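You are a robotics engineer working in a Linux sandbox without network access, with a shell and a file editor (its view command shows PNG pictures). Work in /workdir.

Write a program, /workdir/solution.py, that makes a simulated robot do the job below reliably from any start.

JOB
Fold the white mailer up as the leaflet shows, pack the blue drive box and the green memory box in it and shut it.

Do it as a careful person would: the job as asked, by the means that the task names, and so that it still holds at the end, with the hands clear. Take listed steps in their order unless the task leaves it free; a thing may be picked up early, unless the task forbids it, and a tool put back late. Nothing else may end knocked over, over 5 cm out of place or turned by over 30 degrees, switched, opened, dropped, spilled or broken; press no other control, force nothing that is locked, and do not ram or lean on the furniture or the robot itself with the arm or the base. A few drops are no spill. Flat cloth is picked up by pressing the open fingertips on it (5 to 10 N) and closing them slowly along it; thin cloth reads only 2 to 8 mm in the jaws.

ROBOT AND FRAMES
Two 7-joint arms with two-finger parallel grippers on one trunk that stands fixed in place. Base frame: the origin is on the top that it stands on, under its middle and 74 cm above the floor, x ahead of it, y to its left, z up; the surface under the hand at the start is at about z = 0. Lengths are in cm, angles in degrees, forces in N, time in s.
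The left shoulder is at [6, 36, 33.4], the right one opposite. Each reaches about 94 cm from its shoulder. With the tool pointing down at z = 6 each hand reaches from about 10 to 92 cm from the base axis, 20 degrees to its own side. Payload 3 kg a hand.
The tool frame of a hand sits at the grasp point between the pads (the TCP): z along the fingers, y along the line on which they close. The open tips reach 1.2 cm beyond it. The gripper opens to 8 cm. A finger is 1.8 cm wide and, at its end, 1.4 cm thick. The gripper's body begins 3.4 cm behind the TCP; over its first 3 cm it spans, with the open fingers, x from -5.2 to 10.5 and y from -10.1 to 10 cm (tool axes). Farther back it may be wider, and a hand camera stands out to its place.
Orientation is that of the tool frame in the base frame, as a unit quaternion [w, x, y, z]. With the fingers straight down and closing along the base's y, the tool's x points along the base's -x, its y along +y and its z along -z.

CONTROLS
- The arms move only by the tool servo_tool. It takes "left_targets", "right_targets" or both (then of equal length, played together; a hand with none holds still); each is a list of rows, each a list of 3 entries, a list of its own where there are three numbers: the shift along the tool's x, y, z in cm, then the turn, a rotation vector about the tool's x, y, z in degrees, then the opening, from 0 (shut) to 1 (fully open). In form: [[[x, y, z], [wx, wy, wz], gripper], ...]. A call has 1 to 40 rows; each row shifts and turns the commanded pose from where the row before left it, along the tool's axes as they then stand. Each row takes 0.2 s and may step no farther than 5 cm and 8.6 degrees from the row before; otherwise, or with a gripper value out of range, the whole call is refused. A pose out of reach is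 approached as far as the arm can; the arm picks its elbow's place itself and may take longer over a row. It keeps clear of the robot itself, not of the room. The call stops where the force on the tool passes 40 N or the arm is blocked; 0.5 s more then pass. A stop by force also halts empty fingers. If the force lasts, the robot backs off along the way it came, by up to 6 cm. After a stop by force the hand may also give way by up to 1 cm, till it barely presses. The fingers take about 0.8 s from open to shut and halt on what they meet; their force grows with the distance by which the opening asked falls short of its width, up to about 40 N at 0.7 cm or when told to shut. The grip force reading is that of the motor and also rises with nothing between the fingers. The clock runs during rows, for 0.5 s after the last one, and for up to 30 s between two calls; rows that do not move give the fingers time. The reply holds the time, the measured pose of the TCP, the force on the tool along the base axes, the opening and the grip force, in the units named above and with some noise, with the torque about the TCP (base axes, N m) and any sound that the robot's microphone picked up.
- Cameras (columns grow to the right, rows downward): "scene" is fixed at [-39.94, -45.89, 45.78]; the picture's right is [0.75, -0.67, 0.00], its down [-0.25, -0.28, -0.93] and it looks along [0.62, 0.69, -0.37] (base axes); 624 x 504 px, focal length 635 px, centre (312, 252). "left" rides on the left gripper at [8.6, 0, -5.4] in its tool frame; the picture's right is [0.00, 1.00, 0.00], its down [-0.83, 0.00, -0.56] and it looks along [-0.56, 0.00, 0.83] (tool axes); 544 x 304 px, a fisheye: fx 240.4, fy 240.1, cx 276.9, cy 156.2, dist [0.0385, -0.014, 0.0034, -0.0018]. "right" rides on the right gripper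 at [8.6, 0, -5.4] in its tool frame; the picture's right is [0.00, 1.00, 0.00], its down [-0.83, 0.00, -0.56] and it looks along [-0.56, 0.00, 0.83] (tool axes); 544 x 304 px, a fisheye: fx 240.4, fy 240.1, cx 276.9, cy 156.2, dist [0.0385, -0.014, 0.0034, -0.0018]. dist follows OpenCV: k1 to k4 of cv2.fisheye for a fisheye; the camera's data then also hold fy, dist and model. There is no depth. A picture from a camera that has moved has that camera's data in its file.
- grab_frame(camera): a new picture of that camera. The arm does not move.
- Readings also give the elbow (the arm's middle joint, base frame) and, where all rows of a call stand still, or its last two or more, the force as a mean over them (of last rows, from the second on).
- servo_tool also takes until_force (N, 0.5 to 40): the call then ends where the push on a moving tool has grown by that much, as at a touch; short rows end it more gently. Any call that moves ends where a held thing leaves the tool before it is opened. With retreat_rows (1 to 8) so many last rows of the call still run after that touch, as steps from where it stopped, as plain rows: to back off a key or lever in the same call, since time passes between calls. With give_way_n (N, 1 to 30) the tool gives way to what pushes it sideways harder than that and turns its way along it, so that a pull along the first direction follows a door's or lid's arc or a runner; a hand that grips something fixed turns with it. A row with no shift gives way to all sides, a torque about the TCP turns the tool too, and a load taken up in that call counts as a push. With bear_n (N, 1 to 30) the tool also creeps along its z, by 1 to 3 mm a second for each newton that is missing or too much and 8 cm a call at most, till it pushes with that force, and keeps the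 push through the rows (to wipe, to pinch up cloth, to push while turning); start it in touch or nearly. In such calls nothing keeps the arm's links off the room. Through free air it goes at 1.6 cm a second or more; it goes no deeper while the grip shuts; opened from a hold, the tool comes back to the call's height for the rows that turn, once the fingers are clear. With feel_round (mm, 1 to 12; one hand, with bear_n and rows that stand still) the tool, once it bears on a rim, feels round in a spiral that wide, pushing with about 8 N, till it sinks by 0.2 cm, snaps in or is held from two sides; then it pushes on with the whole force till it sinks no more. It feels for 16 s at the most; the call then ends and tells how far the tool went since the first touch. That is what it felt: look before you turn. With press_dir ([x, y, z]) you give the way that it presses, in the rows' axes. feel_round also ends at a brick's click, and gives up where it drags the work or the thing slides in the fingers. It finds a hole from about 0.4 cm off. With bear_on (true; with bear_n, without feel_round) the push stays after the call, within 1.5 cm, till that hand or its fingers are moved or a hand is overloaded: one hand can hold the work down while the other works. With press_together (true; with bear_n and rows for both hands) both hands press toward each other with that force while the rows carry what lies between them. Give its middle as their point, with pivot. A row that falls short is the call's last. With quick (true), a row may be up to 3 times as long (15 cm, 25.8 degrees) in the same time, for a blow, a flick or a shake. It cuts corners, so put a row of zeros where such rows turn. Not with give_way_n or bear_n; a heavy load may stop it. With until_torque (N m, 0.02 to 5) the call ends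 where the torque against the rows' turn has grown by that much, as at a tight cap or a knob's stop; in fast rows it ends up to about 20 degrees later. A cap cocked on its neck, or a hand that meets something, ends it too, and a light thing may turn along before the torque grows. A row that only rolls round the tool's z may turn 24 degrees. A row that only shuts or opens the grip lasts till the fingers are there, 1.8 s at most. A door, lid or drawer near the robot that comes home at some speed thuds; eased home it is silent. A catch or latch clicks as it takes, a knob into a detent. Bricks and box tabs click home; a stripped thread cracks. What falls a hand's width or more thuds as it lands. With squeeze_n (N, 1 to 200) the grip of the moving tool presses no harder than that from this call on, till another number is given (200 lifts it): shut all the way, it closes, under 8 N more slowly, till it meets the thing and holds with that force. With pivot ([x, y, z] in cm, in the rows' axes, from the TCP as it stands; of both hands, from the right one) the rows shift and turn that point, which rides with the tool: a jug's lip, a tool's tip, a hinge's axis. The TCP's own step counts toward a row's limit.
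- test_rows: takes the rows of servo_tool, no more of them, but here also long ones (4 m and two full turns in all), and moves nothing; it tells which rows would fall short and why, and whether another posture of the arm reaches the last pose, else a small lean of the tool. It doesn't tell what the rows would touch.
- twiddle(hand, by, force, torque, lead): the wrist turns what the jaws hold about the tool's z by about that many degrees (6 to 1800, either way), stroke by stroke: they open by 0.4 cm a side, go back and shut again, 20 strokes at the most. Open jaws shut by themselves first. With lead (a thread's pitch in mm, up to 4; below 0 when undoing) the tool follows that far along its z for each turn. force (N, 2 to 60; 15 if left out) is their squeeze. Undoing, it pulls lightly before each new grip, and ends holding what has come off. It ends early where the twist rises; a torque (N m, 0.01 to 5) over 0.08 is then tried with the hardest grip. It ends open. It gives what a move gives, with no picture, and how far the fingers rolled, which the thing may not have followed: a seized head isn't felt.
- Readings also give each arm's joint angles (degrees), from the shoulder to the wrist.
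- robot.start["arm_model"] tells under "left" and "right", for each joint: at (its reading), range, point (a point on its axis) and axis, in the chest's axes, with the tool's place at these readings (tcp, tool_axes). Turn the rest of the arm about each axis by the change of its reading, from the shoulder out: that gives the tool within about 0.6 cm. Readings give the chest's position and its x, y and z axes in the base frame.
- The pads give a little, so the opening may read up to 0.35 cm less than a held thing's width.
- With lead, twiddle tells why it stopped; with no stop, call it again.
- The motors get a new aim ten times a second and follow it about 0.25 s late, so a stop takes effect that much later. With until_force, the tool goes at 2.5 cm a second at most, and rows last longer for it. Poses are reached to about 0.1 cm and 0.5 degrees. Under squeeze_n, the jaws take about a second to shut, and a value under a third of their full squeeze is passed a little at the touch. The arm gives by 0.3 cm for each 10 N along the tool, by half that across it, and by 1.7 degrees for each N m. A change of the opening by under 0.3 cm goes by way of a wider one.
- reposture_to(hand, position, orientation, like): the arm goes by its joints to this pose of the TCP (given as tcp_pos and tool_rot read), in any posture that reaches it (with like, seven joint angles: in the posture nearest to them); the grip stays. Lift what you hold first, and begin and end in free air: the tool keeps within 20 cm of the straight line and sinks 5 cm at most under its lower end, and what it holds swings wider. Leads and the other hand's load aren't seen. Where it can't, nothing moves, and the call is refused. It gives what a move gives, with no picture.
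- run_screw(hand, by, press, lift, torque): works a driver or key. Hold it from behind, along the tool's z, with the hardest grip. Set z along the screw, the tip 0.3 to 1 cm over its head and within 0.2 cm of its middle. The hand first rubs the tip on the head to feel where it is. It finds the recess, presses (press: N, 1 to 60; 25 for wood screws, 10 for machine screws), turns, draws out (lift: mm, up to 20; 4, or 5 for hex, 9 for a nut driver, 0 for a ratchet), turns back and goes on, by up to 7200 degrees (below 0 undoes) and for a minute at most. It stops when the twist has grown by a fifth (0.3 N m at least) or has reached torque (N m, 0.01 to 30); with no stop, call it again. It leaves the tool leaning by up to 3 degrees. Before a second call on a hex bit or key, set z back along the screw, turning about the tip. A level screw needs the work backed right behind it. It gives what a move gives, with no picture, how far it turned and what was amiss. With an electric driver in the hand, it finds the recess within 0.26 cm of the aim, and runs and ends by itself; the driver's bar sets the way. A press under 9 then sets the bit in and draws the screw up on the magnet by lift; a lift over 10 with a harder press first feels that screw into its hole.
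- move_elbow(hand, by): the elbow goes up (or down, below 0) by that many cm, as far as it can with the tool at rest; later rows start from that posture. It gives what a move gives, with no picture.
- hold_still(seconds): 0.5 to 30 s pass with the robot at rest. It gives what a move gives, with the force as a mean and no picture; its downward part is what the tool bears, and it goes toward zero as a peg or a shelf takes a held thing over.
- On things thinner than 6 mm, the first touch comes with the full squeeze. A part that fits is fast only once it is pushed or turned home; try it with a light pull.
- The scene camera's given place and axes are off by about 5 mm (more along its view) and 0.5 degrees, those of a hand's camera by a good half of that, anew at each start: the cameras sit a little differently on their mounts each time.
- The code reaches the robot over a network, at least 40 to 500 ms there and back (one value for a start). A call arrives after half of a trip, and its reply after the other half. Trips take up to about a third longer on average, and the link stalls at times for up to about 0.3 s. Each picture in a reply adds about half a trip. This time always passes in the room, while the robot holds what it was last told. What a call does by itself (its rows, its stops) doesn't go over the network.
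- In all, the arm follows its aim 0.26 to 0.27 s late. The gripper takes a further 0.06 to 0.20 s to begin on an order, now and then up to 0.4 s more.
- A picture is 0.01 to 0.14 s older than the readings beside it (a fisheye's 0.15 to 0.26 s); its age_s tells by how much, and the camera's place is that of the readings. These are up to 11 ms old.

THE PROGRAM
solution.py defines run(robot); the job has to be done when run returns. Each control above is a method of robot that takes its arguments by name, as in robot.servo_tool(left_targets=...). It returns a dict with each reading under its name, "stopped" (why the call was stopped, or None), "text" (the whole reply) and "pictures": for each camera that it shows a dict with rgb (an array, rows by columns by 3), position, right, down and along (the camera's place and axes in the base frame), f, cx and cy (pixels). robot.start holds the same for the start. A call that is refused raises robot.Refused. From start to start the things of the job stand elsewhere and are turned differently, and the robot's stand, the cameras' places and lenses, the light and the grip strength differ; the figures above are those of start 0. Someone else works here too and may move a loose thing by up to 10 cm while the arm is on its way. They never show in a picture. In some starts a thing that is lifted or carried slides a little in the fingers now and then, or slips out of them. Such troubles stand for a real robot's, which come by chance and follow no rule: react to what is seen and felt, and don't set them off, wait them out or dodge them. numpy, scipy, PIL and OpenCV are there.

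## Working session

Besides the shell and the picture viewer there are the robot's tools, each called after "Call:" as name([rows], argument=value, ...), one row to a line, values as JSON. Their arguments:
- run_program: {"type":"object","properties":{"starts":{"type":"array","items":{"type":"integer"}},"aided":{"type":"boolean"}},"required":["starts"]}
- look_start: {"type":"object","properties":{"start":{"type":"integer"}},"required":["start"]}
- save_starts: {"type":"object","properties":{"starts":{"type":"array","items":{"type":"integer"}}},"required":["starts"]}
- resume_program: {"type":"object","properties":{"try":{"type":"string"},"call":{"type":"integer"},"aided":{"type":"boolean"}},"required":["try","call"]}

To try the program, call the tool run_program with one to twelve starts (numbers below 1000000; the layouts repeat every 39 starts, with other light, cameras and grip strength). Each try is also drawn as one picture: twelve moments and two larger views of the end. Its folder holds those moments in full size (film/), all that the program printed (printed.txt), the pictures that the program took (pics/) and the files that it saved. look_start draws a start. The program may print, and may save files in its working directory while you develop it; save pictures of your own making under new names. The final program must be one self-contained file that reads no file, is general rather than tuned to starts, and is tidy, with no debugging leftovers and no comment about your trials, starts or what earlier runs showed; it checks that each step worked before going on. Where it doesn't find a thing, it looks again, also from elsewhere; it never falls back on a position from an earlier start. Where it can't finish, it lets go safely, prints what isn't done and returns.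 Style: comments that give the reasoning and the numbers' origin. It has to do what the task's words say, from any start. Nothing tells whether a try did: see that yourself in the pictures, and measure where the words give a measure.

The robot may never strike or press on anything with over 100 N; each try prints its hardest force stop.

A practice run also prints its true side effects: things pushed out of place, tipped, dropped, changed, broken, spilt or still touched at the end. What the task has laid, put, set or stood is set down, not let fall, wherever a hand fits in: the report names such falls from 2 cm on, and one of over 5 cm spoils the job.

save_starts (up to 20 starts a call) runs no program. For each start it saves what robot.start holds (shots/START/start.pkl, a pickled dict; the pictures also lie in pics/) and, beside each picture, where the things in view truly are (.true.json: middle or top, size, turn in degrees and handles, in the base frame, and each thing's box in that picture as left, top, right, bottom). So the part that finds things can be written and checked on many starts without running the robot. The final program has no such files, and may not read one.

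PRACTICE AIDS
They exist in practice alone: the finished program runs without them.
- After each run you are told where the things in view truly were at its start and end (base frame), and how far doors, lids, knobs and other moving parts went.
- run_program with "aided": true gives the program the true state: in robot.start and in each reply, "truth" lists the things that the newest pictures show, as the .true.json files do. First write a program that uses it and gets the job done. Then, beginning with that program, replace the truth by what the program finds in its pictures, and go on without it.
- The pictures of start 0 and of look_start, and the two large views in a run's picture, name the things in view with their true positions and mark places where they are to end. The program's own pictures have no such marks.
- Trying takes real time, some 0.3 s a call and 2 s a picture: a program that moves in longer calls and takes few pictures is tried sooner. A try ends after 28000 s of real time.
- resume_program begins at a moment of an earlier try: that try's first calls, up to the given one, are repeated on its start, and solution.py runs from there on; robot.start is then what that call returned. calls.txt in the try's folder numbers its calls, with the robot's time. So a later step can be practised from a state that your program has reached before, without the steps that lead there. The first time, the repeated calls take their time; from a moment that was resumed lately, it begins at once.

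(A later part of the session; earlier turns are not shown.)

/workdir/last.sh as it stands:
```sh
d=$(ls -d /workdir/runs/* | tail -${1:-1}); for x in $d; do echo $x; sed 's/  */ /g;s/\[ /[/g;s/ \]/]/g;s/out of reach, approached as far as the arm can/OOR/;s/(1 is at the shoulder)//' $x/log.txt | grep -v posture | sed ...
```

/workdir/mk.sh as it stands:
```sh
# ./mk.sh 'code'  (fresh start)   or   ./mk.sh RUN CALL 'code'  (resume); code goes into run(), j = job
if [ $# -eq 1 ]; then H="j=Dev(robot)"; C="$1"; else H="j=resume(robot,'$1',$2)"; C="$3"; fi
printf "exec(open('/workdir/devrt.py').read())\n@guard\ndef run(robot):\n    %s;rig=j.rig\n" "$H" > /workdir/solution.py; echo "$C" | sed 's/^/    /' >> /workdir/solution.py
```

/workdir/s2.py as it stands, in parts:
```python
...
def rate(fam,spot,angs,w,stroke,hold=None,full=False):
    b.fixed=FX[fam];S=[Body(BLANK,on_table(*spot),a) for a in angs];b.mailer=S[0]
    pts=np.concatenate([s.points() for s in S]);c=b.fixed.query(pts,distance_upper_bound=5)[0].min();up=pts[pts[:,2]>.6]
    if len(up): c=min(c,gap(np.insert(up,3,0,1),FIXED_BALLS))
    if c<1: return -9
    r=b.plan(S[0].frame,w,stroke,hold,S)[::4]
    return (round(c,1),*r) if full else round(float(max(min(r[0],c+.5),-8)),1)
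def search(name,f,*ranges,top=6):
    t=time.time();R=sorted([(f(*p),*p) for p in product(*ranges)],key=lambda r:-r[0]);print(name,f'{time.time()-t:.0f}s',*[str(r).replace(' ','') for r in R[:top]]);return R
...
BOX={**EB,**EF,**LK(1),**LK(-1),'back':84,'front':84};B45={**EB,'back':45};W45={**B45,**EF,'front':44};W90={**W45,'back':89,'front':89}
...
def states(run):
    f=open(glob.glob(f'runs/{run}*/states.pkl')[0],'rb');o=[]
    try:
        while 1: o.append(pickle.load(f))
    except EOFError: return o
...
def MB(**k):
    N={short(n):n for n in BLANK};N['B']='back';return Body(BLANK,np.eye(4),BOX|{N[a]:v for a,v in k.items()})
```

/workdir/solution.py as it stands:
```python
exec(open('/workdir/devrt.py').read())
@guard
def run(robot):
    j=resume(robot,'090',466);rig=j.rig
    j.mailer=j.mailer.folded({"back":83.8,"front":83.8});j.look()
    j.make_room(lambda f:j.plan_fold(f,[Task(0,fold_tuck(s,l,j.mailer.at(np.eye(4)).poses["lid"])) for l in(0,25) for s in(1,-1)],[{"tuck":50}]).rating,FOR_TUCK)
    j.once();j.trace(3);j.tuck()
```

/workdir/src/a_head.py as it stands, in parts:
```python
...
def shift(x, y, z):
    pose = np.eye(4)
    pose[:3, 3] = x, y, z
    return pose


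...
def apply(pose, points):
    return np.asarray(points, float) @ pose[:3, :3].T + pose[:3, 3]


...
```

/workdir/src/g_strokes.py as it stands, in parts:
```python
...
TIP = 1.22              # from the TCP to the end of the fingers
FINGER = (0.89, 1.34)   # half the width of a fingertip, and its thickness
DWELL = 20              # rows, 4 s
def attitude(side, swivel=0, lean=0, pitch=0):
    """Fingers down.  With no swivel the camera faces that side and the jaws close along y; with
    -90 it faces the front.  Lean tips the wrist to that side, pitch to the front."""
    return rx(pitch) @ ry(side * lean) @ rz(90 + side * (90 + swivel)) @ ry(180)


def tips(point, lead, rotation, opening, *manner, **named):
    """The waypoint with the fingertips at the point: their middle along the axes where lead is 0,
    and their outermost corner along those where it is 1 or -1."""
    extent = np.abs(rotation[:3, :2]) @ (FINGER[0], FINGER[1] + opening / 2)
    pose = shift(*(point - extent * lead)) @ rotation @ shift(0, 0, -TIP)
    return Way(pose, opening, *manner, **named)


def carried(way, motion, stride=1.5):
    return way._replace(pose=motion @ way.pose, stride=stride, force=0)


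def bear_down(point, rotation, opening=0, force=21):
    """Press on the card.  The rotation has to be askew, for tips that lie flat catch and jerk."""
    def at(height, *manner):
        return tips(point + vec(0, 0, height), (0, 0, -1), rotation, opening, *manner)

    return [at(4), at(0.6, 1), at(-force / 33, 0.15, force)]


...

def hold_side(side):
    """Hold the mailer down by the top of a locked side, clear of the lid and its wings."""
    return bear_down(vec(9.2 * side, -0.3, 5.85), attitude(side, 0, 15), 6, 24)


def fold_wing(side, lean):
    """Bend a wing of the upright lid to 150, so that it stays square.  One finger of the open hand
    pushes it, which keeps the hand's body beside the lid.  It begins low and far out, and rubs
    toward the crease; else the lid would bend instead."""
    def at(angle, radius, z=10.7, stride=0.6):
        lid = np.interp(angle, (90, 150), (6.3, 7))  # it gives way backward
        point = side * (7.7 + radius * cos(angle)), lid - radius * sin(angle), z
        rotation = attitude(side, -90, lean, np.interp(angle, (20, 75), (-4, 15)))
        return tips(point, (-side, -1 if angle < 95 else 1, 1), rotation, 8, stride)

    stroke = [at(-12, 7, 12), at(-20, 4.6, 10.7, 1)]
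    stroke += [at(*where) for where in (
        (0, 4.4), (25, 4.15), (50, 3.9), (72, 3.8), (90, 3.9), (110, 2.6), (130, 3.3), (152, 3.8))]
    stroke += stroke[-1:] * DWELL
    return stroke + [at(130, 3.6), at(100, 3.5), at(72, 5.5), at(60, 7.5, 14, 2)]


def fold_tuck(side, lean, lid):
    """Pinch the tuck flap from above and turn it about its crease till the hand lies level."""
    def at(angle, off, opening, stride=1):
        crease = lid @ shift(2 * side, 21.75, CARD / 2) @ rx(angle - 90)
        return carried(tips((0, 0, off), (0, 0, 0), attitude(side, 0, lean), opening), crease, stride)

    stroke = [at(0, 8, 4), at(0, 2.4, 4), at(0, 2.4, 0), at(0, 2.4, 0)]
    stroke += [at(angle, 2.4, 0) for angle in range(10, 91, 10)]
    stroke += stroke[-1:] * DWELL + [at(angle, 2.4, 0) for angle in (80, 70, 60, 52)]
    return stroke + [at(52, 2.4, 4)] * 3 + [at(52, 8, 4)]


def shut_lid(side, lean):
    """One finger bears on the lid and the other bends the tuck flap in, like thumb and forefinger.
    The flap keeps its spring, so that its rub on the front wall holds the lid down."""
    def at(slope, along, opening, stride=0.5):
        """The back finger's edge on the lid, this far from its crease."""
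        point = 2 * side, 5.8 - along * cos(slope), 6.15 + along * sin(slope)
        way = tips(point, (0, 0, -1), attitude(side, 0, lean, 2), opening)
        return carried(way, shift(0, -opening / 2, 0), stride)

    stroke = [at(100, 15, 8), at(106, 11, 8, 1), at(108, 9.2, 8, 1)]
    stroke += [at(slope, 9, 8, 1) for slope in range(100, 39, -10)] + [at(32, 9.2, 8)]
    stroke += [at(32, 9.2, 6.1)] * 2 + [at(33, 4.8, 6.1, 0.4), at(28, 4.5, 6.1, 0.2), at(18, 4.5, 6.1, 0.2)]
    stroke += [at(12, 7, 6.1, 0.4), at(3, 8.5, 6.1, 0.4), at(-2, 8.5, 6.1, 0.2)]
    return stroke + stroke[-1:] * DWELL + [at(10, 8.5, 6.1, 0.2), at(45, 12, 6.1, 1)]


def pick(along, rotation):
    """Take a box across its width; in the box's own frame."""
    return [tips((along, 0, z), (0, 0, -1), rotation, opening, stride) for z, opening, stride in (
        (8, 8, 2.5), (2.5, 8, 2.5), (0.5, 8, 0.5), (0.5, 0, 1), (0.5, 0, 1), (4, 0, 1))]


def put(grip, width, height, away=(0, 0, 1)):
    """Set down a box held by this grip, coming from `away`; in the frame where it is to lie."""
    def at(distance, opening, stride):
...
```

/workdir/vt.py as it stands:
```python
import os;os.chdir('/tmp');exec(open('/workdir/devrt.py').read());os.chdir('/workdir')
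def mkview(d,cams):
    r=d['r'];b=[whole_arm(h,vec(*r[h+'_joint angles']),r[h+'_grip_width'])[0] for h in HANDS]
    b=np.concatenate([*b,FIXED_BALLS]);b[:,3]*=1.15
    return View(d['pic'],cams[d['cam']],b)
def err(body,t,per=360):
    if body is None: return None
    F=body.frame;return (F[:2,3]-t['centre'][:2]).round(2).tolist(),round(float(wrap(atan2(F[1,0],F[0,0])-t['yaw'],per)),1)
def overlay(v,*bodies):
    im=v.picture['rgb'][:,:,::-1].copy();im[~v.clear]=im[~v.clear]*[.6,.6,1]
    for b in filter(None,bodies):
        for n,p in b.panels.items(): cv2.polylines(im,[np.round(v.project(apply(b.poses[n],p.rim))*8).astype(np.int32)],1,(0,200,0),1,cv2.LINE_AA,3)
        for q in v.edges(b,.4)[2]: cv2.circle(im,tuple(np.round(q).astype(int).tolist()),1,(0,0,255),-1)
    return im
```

Call:
resume_program(try="090_start8", call=466, aided=true)

```text
start 8: the program ran to its end; ended at 1145 s after 18 calls; force stops 1, the hardest at 46 N; side effects: none; picture: runs/091_start8/film.png
truly, at the start (base frame, cm): white mailer middle [8.9, -17.5, 0.2], turned -74.0 degrees; blue drive box middle [20.0, 11.1, 0.8], turned -78.0 degrees; white mailer inside top [9.3, -17.3, 0.3], turned -74.0 degrees; green memory box middle [34.5, -42.1, 0.8], turned -82.0 degrees; mailer leaflet middle [48.9, -5.1, 13.3], turned -70.0 degrees; mug middle [63.0, -65.0, 4.8], turned -50.0 degrees; insulating tape middle [66.0, -51.0, 1.0], turned -90.0 degrees; white mailer right lid wing middle [27.5, -22.4, 0.2], turned to 0.0 degrees (shut 90.0, open 0.0); white mailer right inner wall middle [13.8, -35.1, 0.2], turned to 0.0 degrees (shut 90.0, open 0.0); white mailer right back ear middle [19.7, -25.7, 0.2], turned to 0.0 degrees (shut 90.0, open 0.0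); white mailer right wall top middle [13.0, -32.0, 0.2], turned to 0.0 degrees (shut 90.0, open 0.0); white mailer tuck flap middle [32.3, -10.9, 0.2], turned to -0.0 degrees (shut 90.0, open 0.0); white mailer right outer wall middle [12.1, -28.8, 0.2], turned to -0.0 degrees (shut 90.0, open 0.0)
truly, at the end (base frame, cm): white mailer middle [20.6, -4.7, 0.2], turned 62.0 degrees; blue drive box middle [19.1, -4.2, 2.7], turned -127.0 degrees; white mailer inside top [20.2, -4.5, 0.3], turned 62.0 degrees; green memory box middle [20.0, -4.9, 1.1], turned -28.0 degrees; white mailer tuck flap middle [17.4, -3.0, 18.4], turned to 38.4 degrees (shut 90.0, open 0.0); white mailer right lid wing middle [20.9, 3.5, 11.1], turned to 97.5 degrees (shut 90.0, open 0.0); white mailer lid middle [15.5, -2.0, 11.3], turned to 10.6 degrees (shut 90.0, open 0.0); white mailer left lid wing middle [13.8, -10.0, 11.1], turned to 86.5 degrees (shut 90.0, open 0.0); white mailer right wall top middle [24.5, 2.9, 6.1], turned to 86.6 degrees (shut 90.0, open 0.0); white mailer left wall top middle [16.6, -12.2, 6.1], turned to 87.9 degrees (shut 90.0, open 0.0); white mailer right inner wall middle [24.3, 2.5, 3.2], turned to 92.7 degrees (shut 90.0, open 0.0); white mailer back wall middle [15.5, -2.0, 3.1], turned to 83.6 degrees (shut 90.0, open 0.0); white mailer front wall middle [25.6, -7.3, 3.1], turned to 83.4 degrees (shut 90.0, open 0.0); white mailer left inner wall middle [16.8, -11.9, 3.2], turned to 91.4 degrees (shut 90.0, open 0.0); white mailer left outer wall middle [16.4, -12.5, 3.1], turned to 89.4 degrees (shut 90.0, open 0.0); mailer leaflet middle [50.3, -7.9, 13.3], turned -70.0 degrees
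truly, parts that move: white mailer right lid wing turns from 90 (shut) to 0 (open) degrees: 0 at the start, 0 to 168.5 on the way, 97.5 at the end; white mailer right inner wall turns from 90 (shut) to 0 (open) degrees: 0 at the start, 0 to 92.7 on the way, 92.7 at the end; white mailer right back ear turns from 90 (shut) to 0 (open) degrees: 0 at the start, 0 to 0 on the way, 0 at the end; white mailer right wall top turns from 90 (shut) to 0 (open) degrees: 0 at the start, 0 to 86.6 on the way, 86.6 at the end; white mailer tuck flap turns from 90 (shut) to 0 (open) degrees: -0 at the start, -0 to 70.2 on the way, 38.4 at the end; white mailer right outer wall turns from 90 (shut) to 0 (open) degrees: -0 at the start, -0 to 89.5 on the way, 89.5 at the end; white mailer left lid wing turns from 90 (shut) to 0 (open) degrees: 86.7 at the start, 86.5 to 86.7 on the way, 86.5 at the end; white mailer lid turns from 90 (shut) to 0 (open) degrees: 3.9 at the start, 2.9 to 23.4 on the way, 10.6 at the end
```

```bash
cd /workdir; ./last.sh 1 260
```

```text
/workdir/runs/091_start8
468 t1102 see [23.4 -10.4 76.2] F84 B84 L5 | true [-0. -0. -0.2] 
473 t1117 left 2.4 see [22. -5.5 62.1] | true [-0. -0.2 -0.1] 
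476 w3 o-0 r:[-2. 6.1 18.9] F[-1. -1. 1.] w0.3 rw98 ri93
477 w6 o-0 r:[-2. 4.9 18.5] F[0. 0. 1.] w0.3 [0.1 2.6 -0.1] tilt1 T15 L19
478 w9 o-0 r:[-1.9 4. 17.6] F[-0. 0. 0.] w0.2 [0.1 3.5 -0.1] tilt2 T42 L22
479 w32 o0 r:[-2. 3.6 16.4] F[-1. -0. 0.] w0.2 [0.1 3.7 -0.1] tilt2 T70
480 w35 o-1 r:[-2. 4. 17.7] F[-1. 0. -0.] w0.2 [0.1 2.6 -0.1] tilt1 T47 L18
481 w40 o0 r:[-1.9 -0.2 21.3] F[0. -0. -0.] w4.0 [0.1 1.6 -0.1] T38 L11
484 t1145 right 2.8 see [20.7 -4.6 62.7] L11 T40 | true [-0.1 -0. -0.7] 
```

```bash
cd /workdir; cat > t2.py <<'EOF'
from s2 import *
o=None
for r in('089','090','091'):
    for s in states(r):
        for t in s.get('truth',[]):
            if t['name']=='mailer leaflet' and t['centre']!=o: o=t['centre'];print(r,s['n'],o,s['left_tcp_pos'],s['right_tcp_pos'])
EOF
python3 t2.py
./mk.sh 091 484 'j.look()
j.make_room(lambda f:j.plan_fold(f,[Task(s,shut_lid(s,12),hold_side(-s)) for s in(1,-1)],[{"lid":50}]).rating,AHEAD)
j.once();j.trace(1);j.shut();rig.call("hold_still",seconds=20);rig.picture("scene");j.show()'
```

```text
089 324 [48.9, -5.1, 13.3] [31.11, 44.01, 36.68] [34.35, -41.9, 9.19]
091 467 [50.3, -7.9, 13.3] [21.94, -5.93, 27.69] [31.14, -43.96, 36.69]
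```

Call:
resume_program(try="091_start8", call=484, aided=true)

```text
start 8: the program ran to its end; ended at 1205 s after 33 calls; force stops 1, the hardest at 48 N; side effects: none; picture: runs/092_start8/film.png
truly, at the start (base frame, cm): white mailer middle [8.9, -17.5, 0.2], turned -74.0 degrees; blue drive box middle [20.0, 11.1, 0.8], turned -78.0 degrees; white mailer inside top [9.3, -17.3, 0.3], turned -74.0 degrees; green memory box middle [34.5, -42.1, 0.8], turned -82.0 degrees; mailer leaflet middle [48.9, -5.1, 13.3], turned -70.0 degrees; mug middle [63.0, -65.0, 4.8], turned -50.0 degrees; insulating tape middle [66.0, -51.0, 1.0], turned -90.0 degrees; white mailer right lid wing middle [27.5, -22.4, 0.2], turned to 0.0 degrees (shut 90.0, open 0.0); white mailer right inner wall middle [13.8, -35.1, 0.2], turned to 0.0 degrees (shut 90.0, open 0.0); white mailer right back ear middle [19.7, -25.7, 0.2], turned to 0.0 degrees (shut 90.0, open 0.0); white mailer right wall top middle [13.0, -32.0, 0.2], turned to 0.0 degrees (shut 90.0, open 0.0); white mailer tuck flap middle [32.3, -10.9, 0.2], turned to -0.0 degrees (shut 90.0, open 0.0); white mailer right outer wall middle [12.1, -28.8, 0.2], turned to -0.0 degrees (shut 90.0, open 0.0)
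truly, at the end (base frame, cm): white mailer middle [21.7, -0.3, 0.2], turned 88.0 degrees; blue drive box middle [20.5, -0.5, 2.7], turned -101.0 degrees; white mailer inside top [21.3, -0.3, 0.3], turned 88.0 degrees; green memory box middle [21.5, -0.7, 1.1], turned -3.0 degrees; white mailer tuck flap middle [18.2, -0.1, 18.5], turned to 33.3 degrees (shut 90.0, open 0.0); white mailer right lid wing middle [18.5, 7.3, 11.1], turned to 97.4 degrees (shut 90.0, open 0.0); white mailer lid middle [16.1, -0.1, 11.2], turned to 11.4 degrees (shut 90.0, open 0.0); white mailer left lid wing middle [17.9, -8.2, 11.1], turned to 79.2 degrees (shut 90.0, open 0.0); white mailer right wall top middle [22.0, 8.2, 6.1], turned to 86.5 degrees (shut 90.0, open 0.0); white mailer right inner wall middle [22.0, 7.9, 3.2], turned to 92.8 degrees (shut 90.0, open 0.0); white mailer left wall top middle [21.3, -8.8, 6.1], turned to 87.6 degrees (shut 90.0, open 0.0); white mailer back wall middle [15.9, -0.1, 3.1], turned to 83.7 degrees (shut 90.0, open 0.0); white mailer front wall middle [27.4, -0.5, 3.1], turned to 83.7 degrees (shut 90.0, open 0.0); white mailer left inner wall middle [21.3, -8.4, 3.2], turned to 91.7 degrees (shut 90.0, open 0.0); white mailer left outer wall middle [21.3, -9.1, 3.1], turned to 89.5 degrees (shut 90.0, open 0.0); mailer leaflet middle [50.3, -7.9, 13.3], turned -70.0 degrees
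truly, parts that move: white mailer right lid wing turns from 90 (shut) to 0 (open) degrees: 0 at the start, 0 to 97.6 on the way, 97.4 at the end; white mailer right inner wall turns from 90 (shut) to 0 (open) degrees: 0 at the start, 0 to 92.8 on the way, 92.8 at the end; white mailer right back ear turns from 90 (shut) to 0 (open) degrees: 0 at the start, 0 to 89.4 on the way, 89.4 at the end; white mailer right wall top turns from 90 (shut) to 0 (open) degrees: 0 at the start, 0 to 86.6 on the way, 86.5 at the end; white mailer tuck flap turns from 90 (shut) to 0 (open) degrees: -0 at the start, -0 to 61.8 on the way, 33.3 at the end; white mailer right outer wall turns from 90 (shut) to 0 (open) degrees: -0 at the start, -0 to -0 on the way, -0 at the end; white mailer lid turns from 90 (shut) to 0 (open) degrees: 4.9 at the start, 4.9 to 28.3 on the way, 11.4 at the end; white mailer left lid wing turns from 90 (shut) to 0 (open) degrees: 86.5 at the start, 78.4 to 86.5 on the way, 79.2 at the end
```

```bash
cd /workdir; ./last.sh 1 260
```

```text
/workdir/runs/092_start8
486 t1147 see [19.5 -4.2 63.6] L14 T37 | true [-0.1 -0. -0.6] T33
492 t1164 right 2.1 see [20.8 -0.2 89.2] | true [-0. -0.1 -0.2] 
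497 w0 o-1 r:[-9.2 -0.4 10.] F[0. 0. 0.] w6.0 T32 ri93
498 w1 o0 r:[-9.1 -0.5 6.6] F[-0. 0. -0.] w6.0 lw83
499 w2 o0 r:[-9.1 -0.4 6.] F[-1. -0. 23.] w6.0 lw80
500 w0 o23 l:[2. 4.4 21.3] F[-0. -0. -0.] w8.0 
501 w1 o23 l:[2.2 4.8 17.1] F[1. 1. 0.] w8.0 
502 w2 o22 l:[2. 4.6 15.5] F[-1. -2. 4.] w8.0 T55 L6
503 w3 o23 l:[2.1 3.4 15.3] F[-1. -0. 2.] w8.0 T49 L13
504 w4 o23 l:[2. 1.9 15.4] F[1. -0. 0.] w8.0 T44 L16
505 w5 o24 l:[2. 0.4 15.2] F[-1. 2. 1.] w8.0 
506 w6 o24 l:[2.1 -0.9 15.] F[3. 7. 8.] w8.0 [0.1 -0.4 -2.2] T39 L22
507 w7 o23 l:[2.2 -2.2 14.7] F[9. 14. 17.] w8.1 [0.1 -1.1 -6.2] L26
 508>> stopped in row 2 (left hand) at 48 N
! shutting the lid: stopped in row 2 (left hand) at 48 N
509 w1 o9 l:[2.1 -2.8 14.7] F[-1. 3. 8.] w8.0 [-0.2 -1.3 -6.2] T35
511 w1 o-0 r:[-9.2 -0.7 6.1] F[1. -2. 5.] w7.5 [-0. -0.9 -2.2] L12
517 t1205 left 2.5 r24:0.00 see [21.6 -0.2 87.6] T33 lw84 | true [-0.1 -0.1 0.4] lw79
CRASH Unfinished('shutting the lid') [('run', 7), ('shut', 193), ('fold', 105), ('<lambda>', 46), ('attempt', 45)]
```

```bash
cd /workdir; python3 - <<'EOF'
s=open('src/g_strokes.py').read()
a=s.index('def hold_side(');b=s.index('def fold_wing(')
s=s[:a]+'''def hold_side(side):
    """Hold the mailer down by the top of a locked side; a level hand is out of the lid's way."""
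    return bear_down(vec(8.4 * side, 0, 6.2), attitude(side, 180, 78), 7.2, 22)


'''+s[b:]
a=s.index('def fold_tuck(');b=s.index('def pick(')
s=s[:a]+'''def fold_tuck(side, lean, lid):
    """Pinch the tuck flap from above and turn it about its crease; `lid` is the lid's pose."""
    def at(angle, off, opening, stride=1):
        crease = lid @ shift(2 * side, 21.75, CARD / 2) @ rx(angle - 90)
        return carried(tips((0, 0, off), (0, 0, 0), attitude(side, 0, lean), opening), crease, stride)

    stroke = [at(0, 8, 5), at(0, 2.4, 5), at(0, 2.4, 0), at(0, 2.4, 0)]
    stroke += [at(angle, 2.4, 0) for angle in range(10, 51, 10)]
    stroke += stroke[-1:] * DWELL + [at(angle, 2.4, 0) for angle in (38, 26)]
    return stroke + [at(26, 2.4, 5)] * 3 + [at(26, 8, 5)]


def shut_lid(side, lean, tuck):
    """Bend the tuck flap square with the palm.  Then one finger bears on the lid and the other
    draws the flap in, like thumb and forefinger.  The flap keeps some of its spring, so that its
    rub on the front wall holds the lid down.  `tuck` is the flap's pose."""
    def palm(y, z, stride):
        pose = shift(2 * side, y + 1, z + 0.27 + 1.7 * sin(lean)) @ attitude(side, 0, lean, 15)
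        return Way(pose @ shift(0, 0, PALM), 8, stride)

    def at(slope, along, opening, stride=0.5):
        """The back finger's edge on the lid, this far from its crease."""
        point = 2 * side, 5.8 - along * cos(slope), 6.15 + along * sin(slope)
        way = tips(point, (0, 0, -1), attitude(side, 0, lean, 1), opening)
        return carried(way, shift(0, -opening / 2, -0.13), stride)

    _, y, z = apply(tuck, (0, 26.95, CARD / 2))
    stroke = [palm(y, z + 7, 2), palm(y, z + 0.5, 1), palm(y, z - 0.5, 0.2), palm(1.4, 15.9, 0.3)]
    stroke += stroke[-1:] * DWELL + [palm(1.6, 19, 0.4)]
    stroke += [at(slope, 9, 8, 1) for slope in range(100, 39, -10)] + [at(32, 9.2, 8)]
    stroke += [at(32, 9.2, 6.1)] * 2 + [at(33, 4.8, 6.1, 0.4), at(28, 4.5, 6.1, 0.2), at(18, 4.5, 6.1, 0.2)]
    stroke += [at(12, 7, 6.1, 0.4), at(3, 8.5, 6.1, 0.4), at(-2, 8.5, 6.1, 0.2)]
    return stroke + stroke[-1:] * DWELL + [at(10, 8.5, 6.1, 0.2), at(45, 12, 6.1, 1)]


'''+s[b:]
s=s.replace('''FINGER = (''','''PALM = 3.45             # from the TCP back to the hand's body
FINGER = (''',1)
open('src/g_strokes.py','w').write(s)
EOF
cat > t2.py <<'EOF'
from s2 import *
import sys
W2={**BOX,('wing',1):90,('wing',-1):90};TK={**W2,'tuck':25}
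def hd(s,sp): return 'left' if s*sin(sp[2])>0 else 'right'
fam=sys.argv[1]
def f(x,y,a,l):
    r=rate(fam,(x,y,a),[TK],'left',shut_lid(1,l,MB(L=5,T=25).poses['tuck']),hold_side(-1))
    return min(r,rate(fam,(x,y,a),[W2],'left',fold_tuck(1,l,MB(L=5).poses['lid']),hold_side(-1))) if r>0 else r
search('s',f,(20,24,28),(-10,-5,0,5,10),(75,90,105,120,135),(3,12),top=24)
EOF
(python3 t2.py A > /tmp/a.txt & python3 t2.py B > /tmp/b.txt; wait; cat /tmp/a.txt /tmp/b.txt | tr -d "'")
```

```text
s 23s (2.8,20,0,120,3) (2.7,20,-10,120,3) (2.7,20,-10,120,12) (2.7,24,-10,105,3) (2.7,24,-10,105,12) (2.7,24,-5,105,3) (2.7,24,-5,105,12) (2.6,20,0,105,3) (2.5,20,-5,120,3) (2.5,20,-5,120,12) (2.3,20,0,105,12) (2.2,20,5,105,3) (2.1,24,0,90,3) (2.0,24,0,105,3) (1.9,24,0,105,12) (1.9,28,-10,90,3) (1.8,24,0,90,12) (1.5,20,-5,105,3) (1.5,20,-5,105,12) (1.5,20,5,120,3) (1.5,28,-10,90,12) (1.1,28,-10,105,3) (1.1,28,-10,105,12) (0.9,20,0,120,12)
s 22s (2.9,28,-10,135,12) (2.8,20,-5,120,12) (2.8,20,0,120,3) (2.8,20,0,135,3) (2.8,24,-10,120,3) (2.8,24,-10,120,12) (2.8,24,-10,135,12) (2.8,24,-5,120,3) (2.8,24,-5,120,12) (2.8,24,-5,135,3) (2.8,24,0,120,3) (2.8,24,0,120,12) (2.8,24,0,135,3) (2.8,28,-10,105,3) (2.8,28,-10,105,12) (2.8,28,-10,120,3) (2.8,28,-10,120,12) (2.8,28,-5,105,3) (2.8,28,-5,105,12) (2.8,28,-5,120,3) (2.8,28,-5,120,12) (2.8,28,-5,135,3) (2.8,28,-5,135,12) (2.8,28,0,105,3)
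```

```bash
cd /workdir && wc -l src/*.py *.py *.sh
```

```text
   110 src/a_head.py
    87 src/b_arm.py
    87 src/c_card.py
   175 src/d_plan.py
   127 src/e_rig.py
   301 src/f_see.py
   273 src/g_strokes.py
   229 src/h_bench.py
   225 src/i_move.py
   195 src/j_job.py
     7 arms.py
    20 cam.py
   238 dev.py
    79 devrt.py
    10 lay.py
   117 model.py
    15 mont.py
    27 plan.py
    58 s2.py
    58 search.py
     7 solution.py
    23 t.py
     9 t2.py
    19 view.py
    14 vt.py
     1 last.sh
     3 mk.sh
  2514 total
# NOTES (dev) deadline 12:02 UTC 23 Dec
## Geometry, mailer frame M (x right, y toward lid; yaw = truth yaw), cm, card 0.3 thick, hinges at z=.15
base 17.6x10.8; front hinge y=-5.4 to -11.22 (notch r1); back hinge 5.4; lid hinge 11.3; tuck hinge 21.75 to 26.95 (x+-7.15); lid x+-7.7, wings to 12.55 (y15.8..19.1 at tip)
ears hinge x=8.5 to 13.35; outer hinge 8.83, top 14.73, inner 15.4 to 20.9 (+tabs 21.15); slots x=8.08,|y|1.7..3.9
leaflet: 2 front/back up, 3 ears in, 4 sides up, 5 roll over, 6 wings+tuck in, 7 shut
Families: A yaw~-90 (lid away, centre x4-14,|y|8-19, leaflet centre x45-58, 42x19x26.5 leaning back); B yaw~+90 (lid to post, table edge x~41, leaflet behind). Flat blank may lie UNDER post (r5 at origin)/arm bases.
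blue 10.5x4.5x1.6, green 8.8x4.6x1.6
## Hand (tool axes): finger x+-.89 (1.07 at z-3), outer y 1.34 (z>-.5) 1.63(-1) 2.03(-1.5) 2.4(-2.5); body from z-3.4: x+-1.8 y+-10.1; black box x to -5.2 z<-4.4; camera x 9.7(z-5)..10.9(-7); wrist r4.4
joint 7 centred when camera points outward (left: +y, right: -y), +-164
## Behaviour
commanded pose persists across calls; any stop relaxes BOTH hands (cmd lies on row line). stiffness 33N/cm along, ~25-30 N/cm sideways seen. servo_tool gives no pictures. truth lists parts seen in newest pic of each camera, with current values.
friction lift of edge works (push 5-7N on edge, move on arc). crease set = .655*max-7.7deg, no creep; ear force ~1N at 4cm
```

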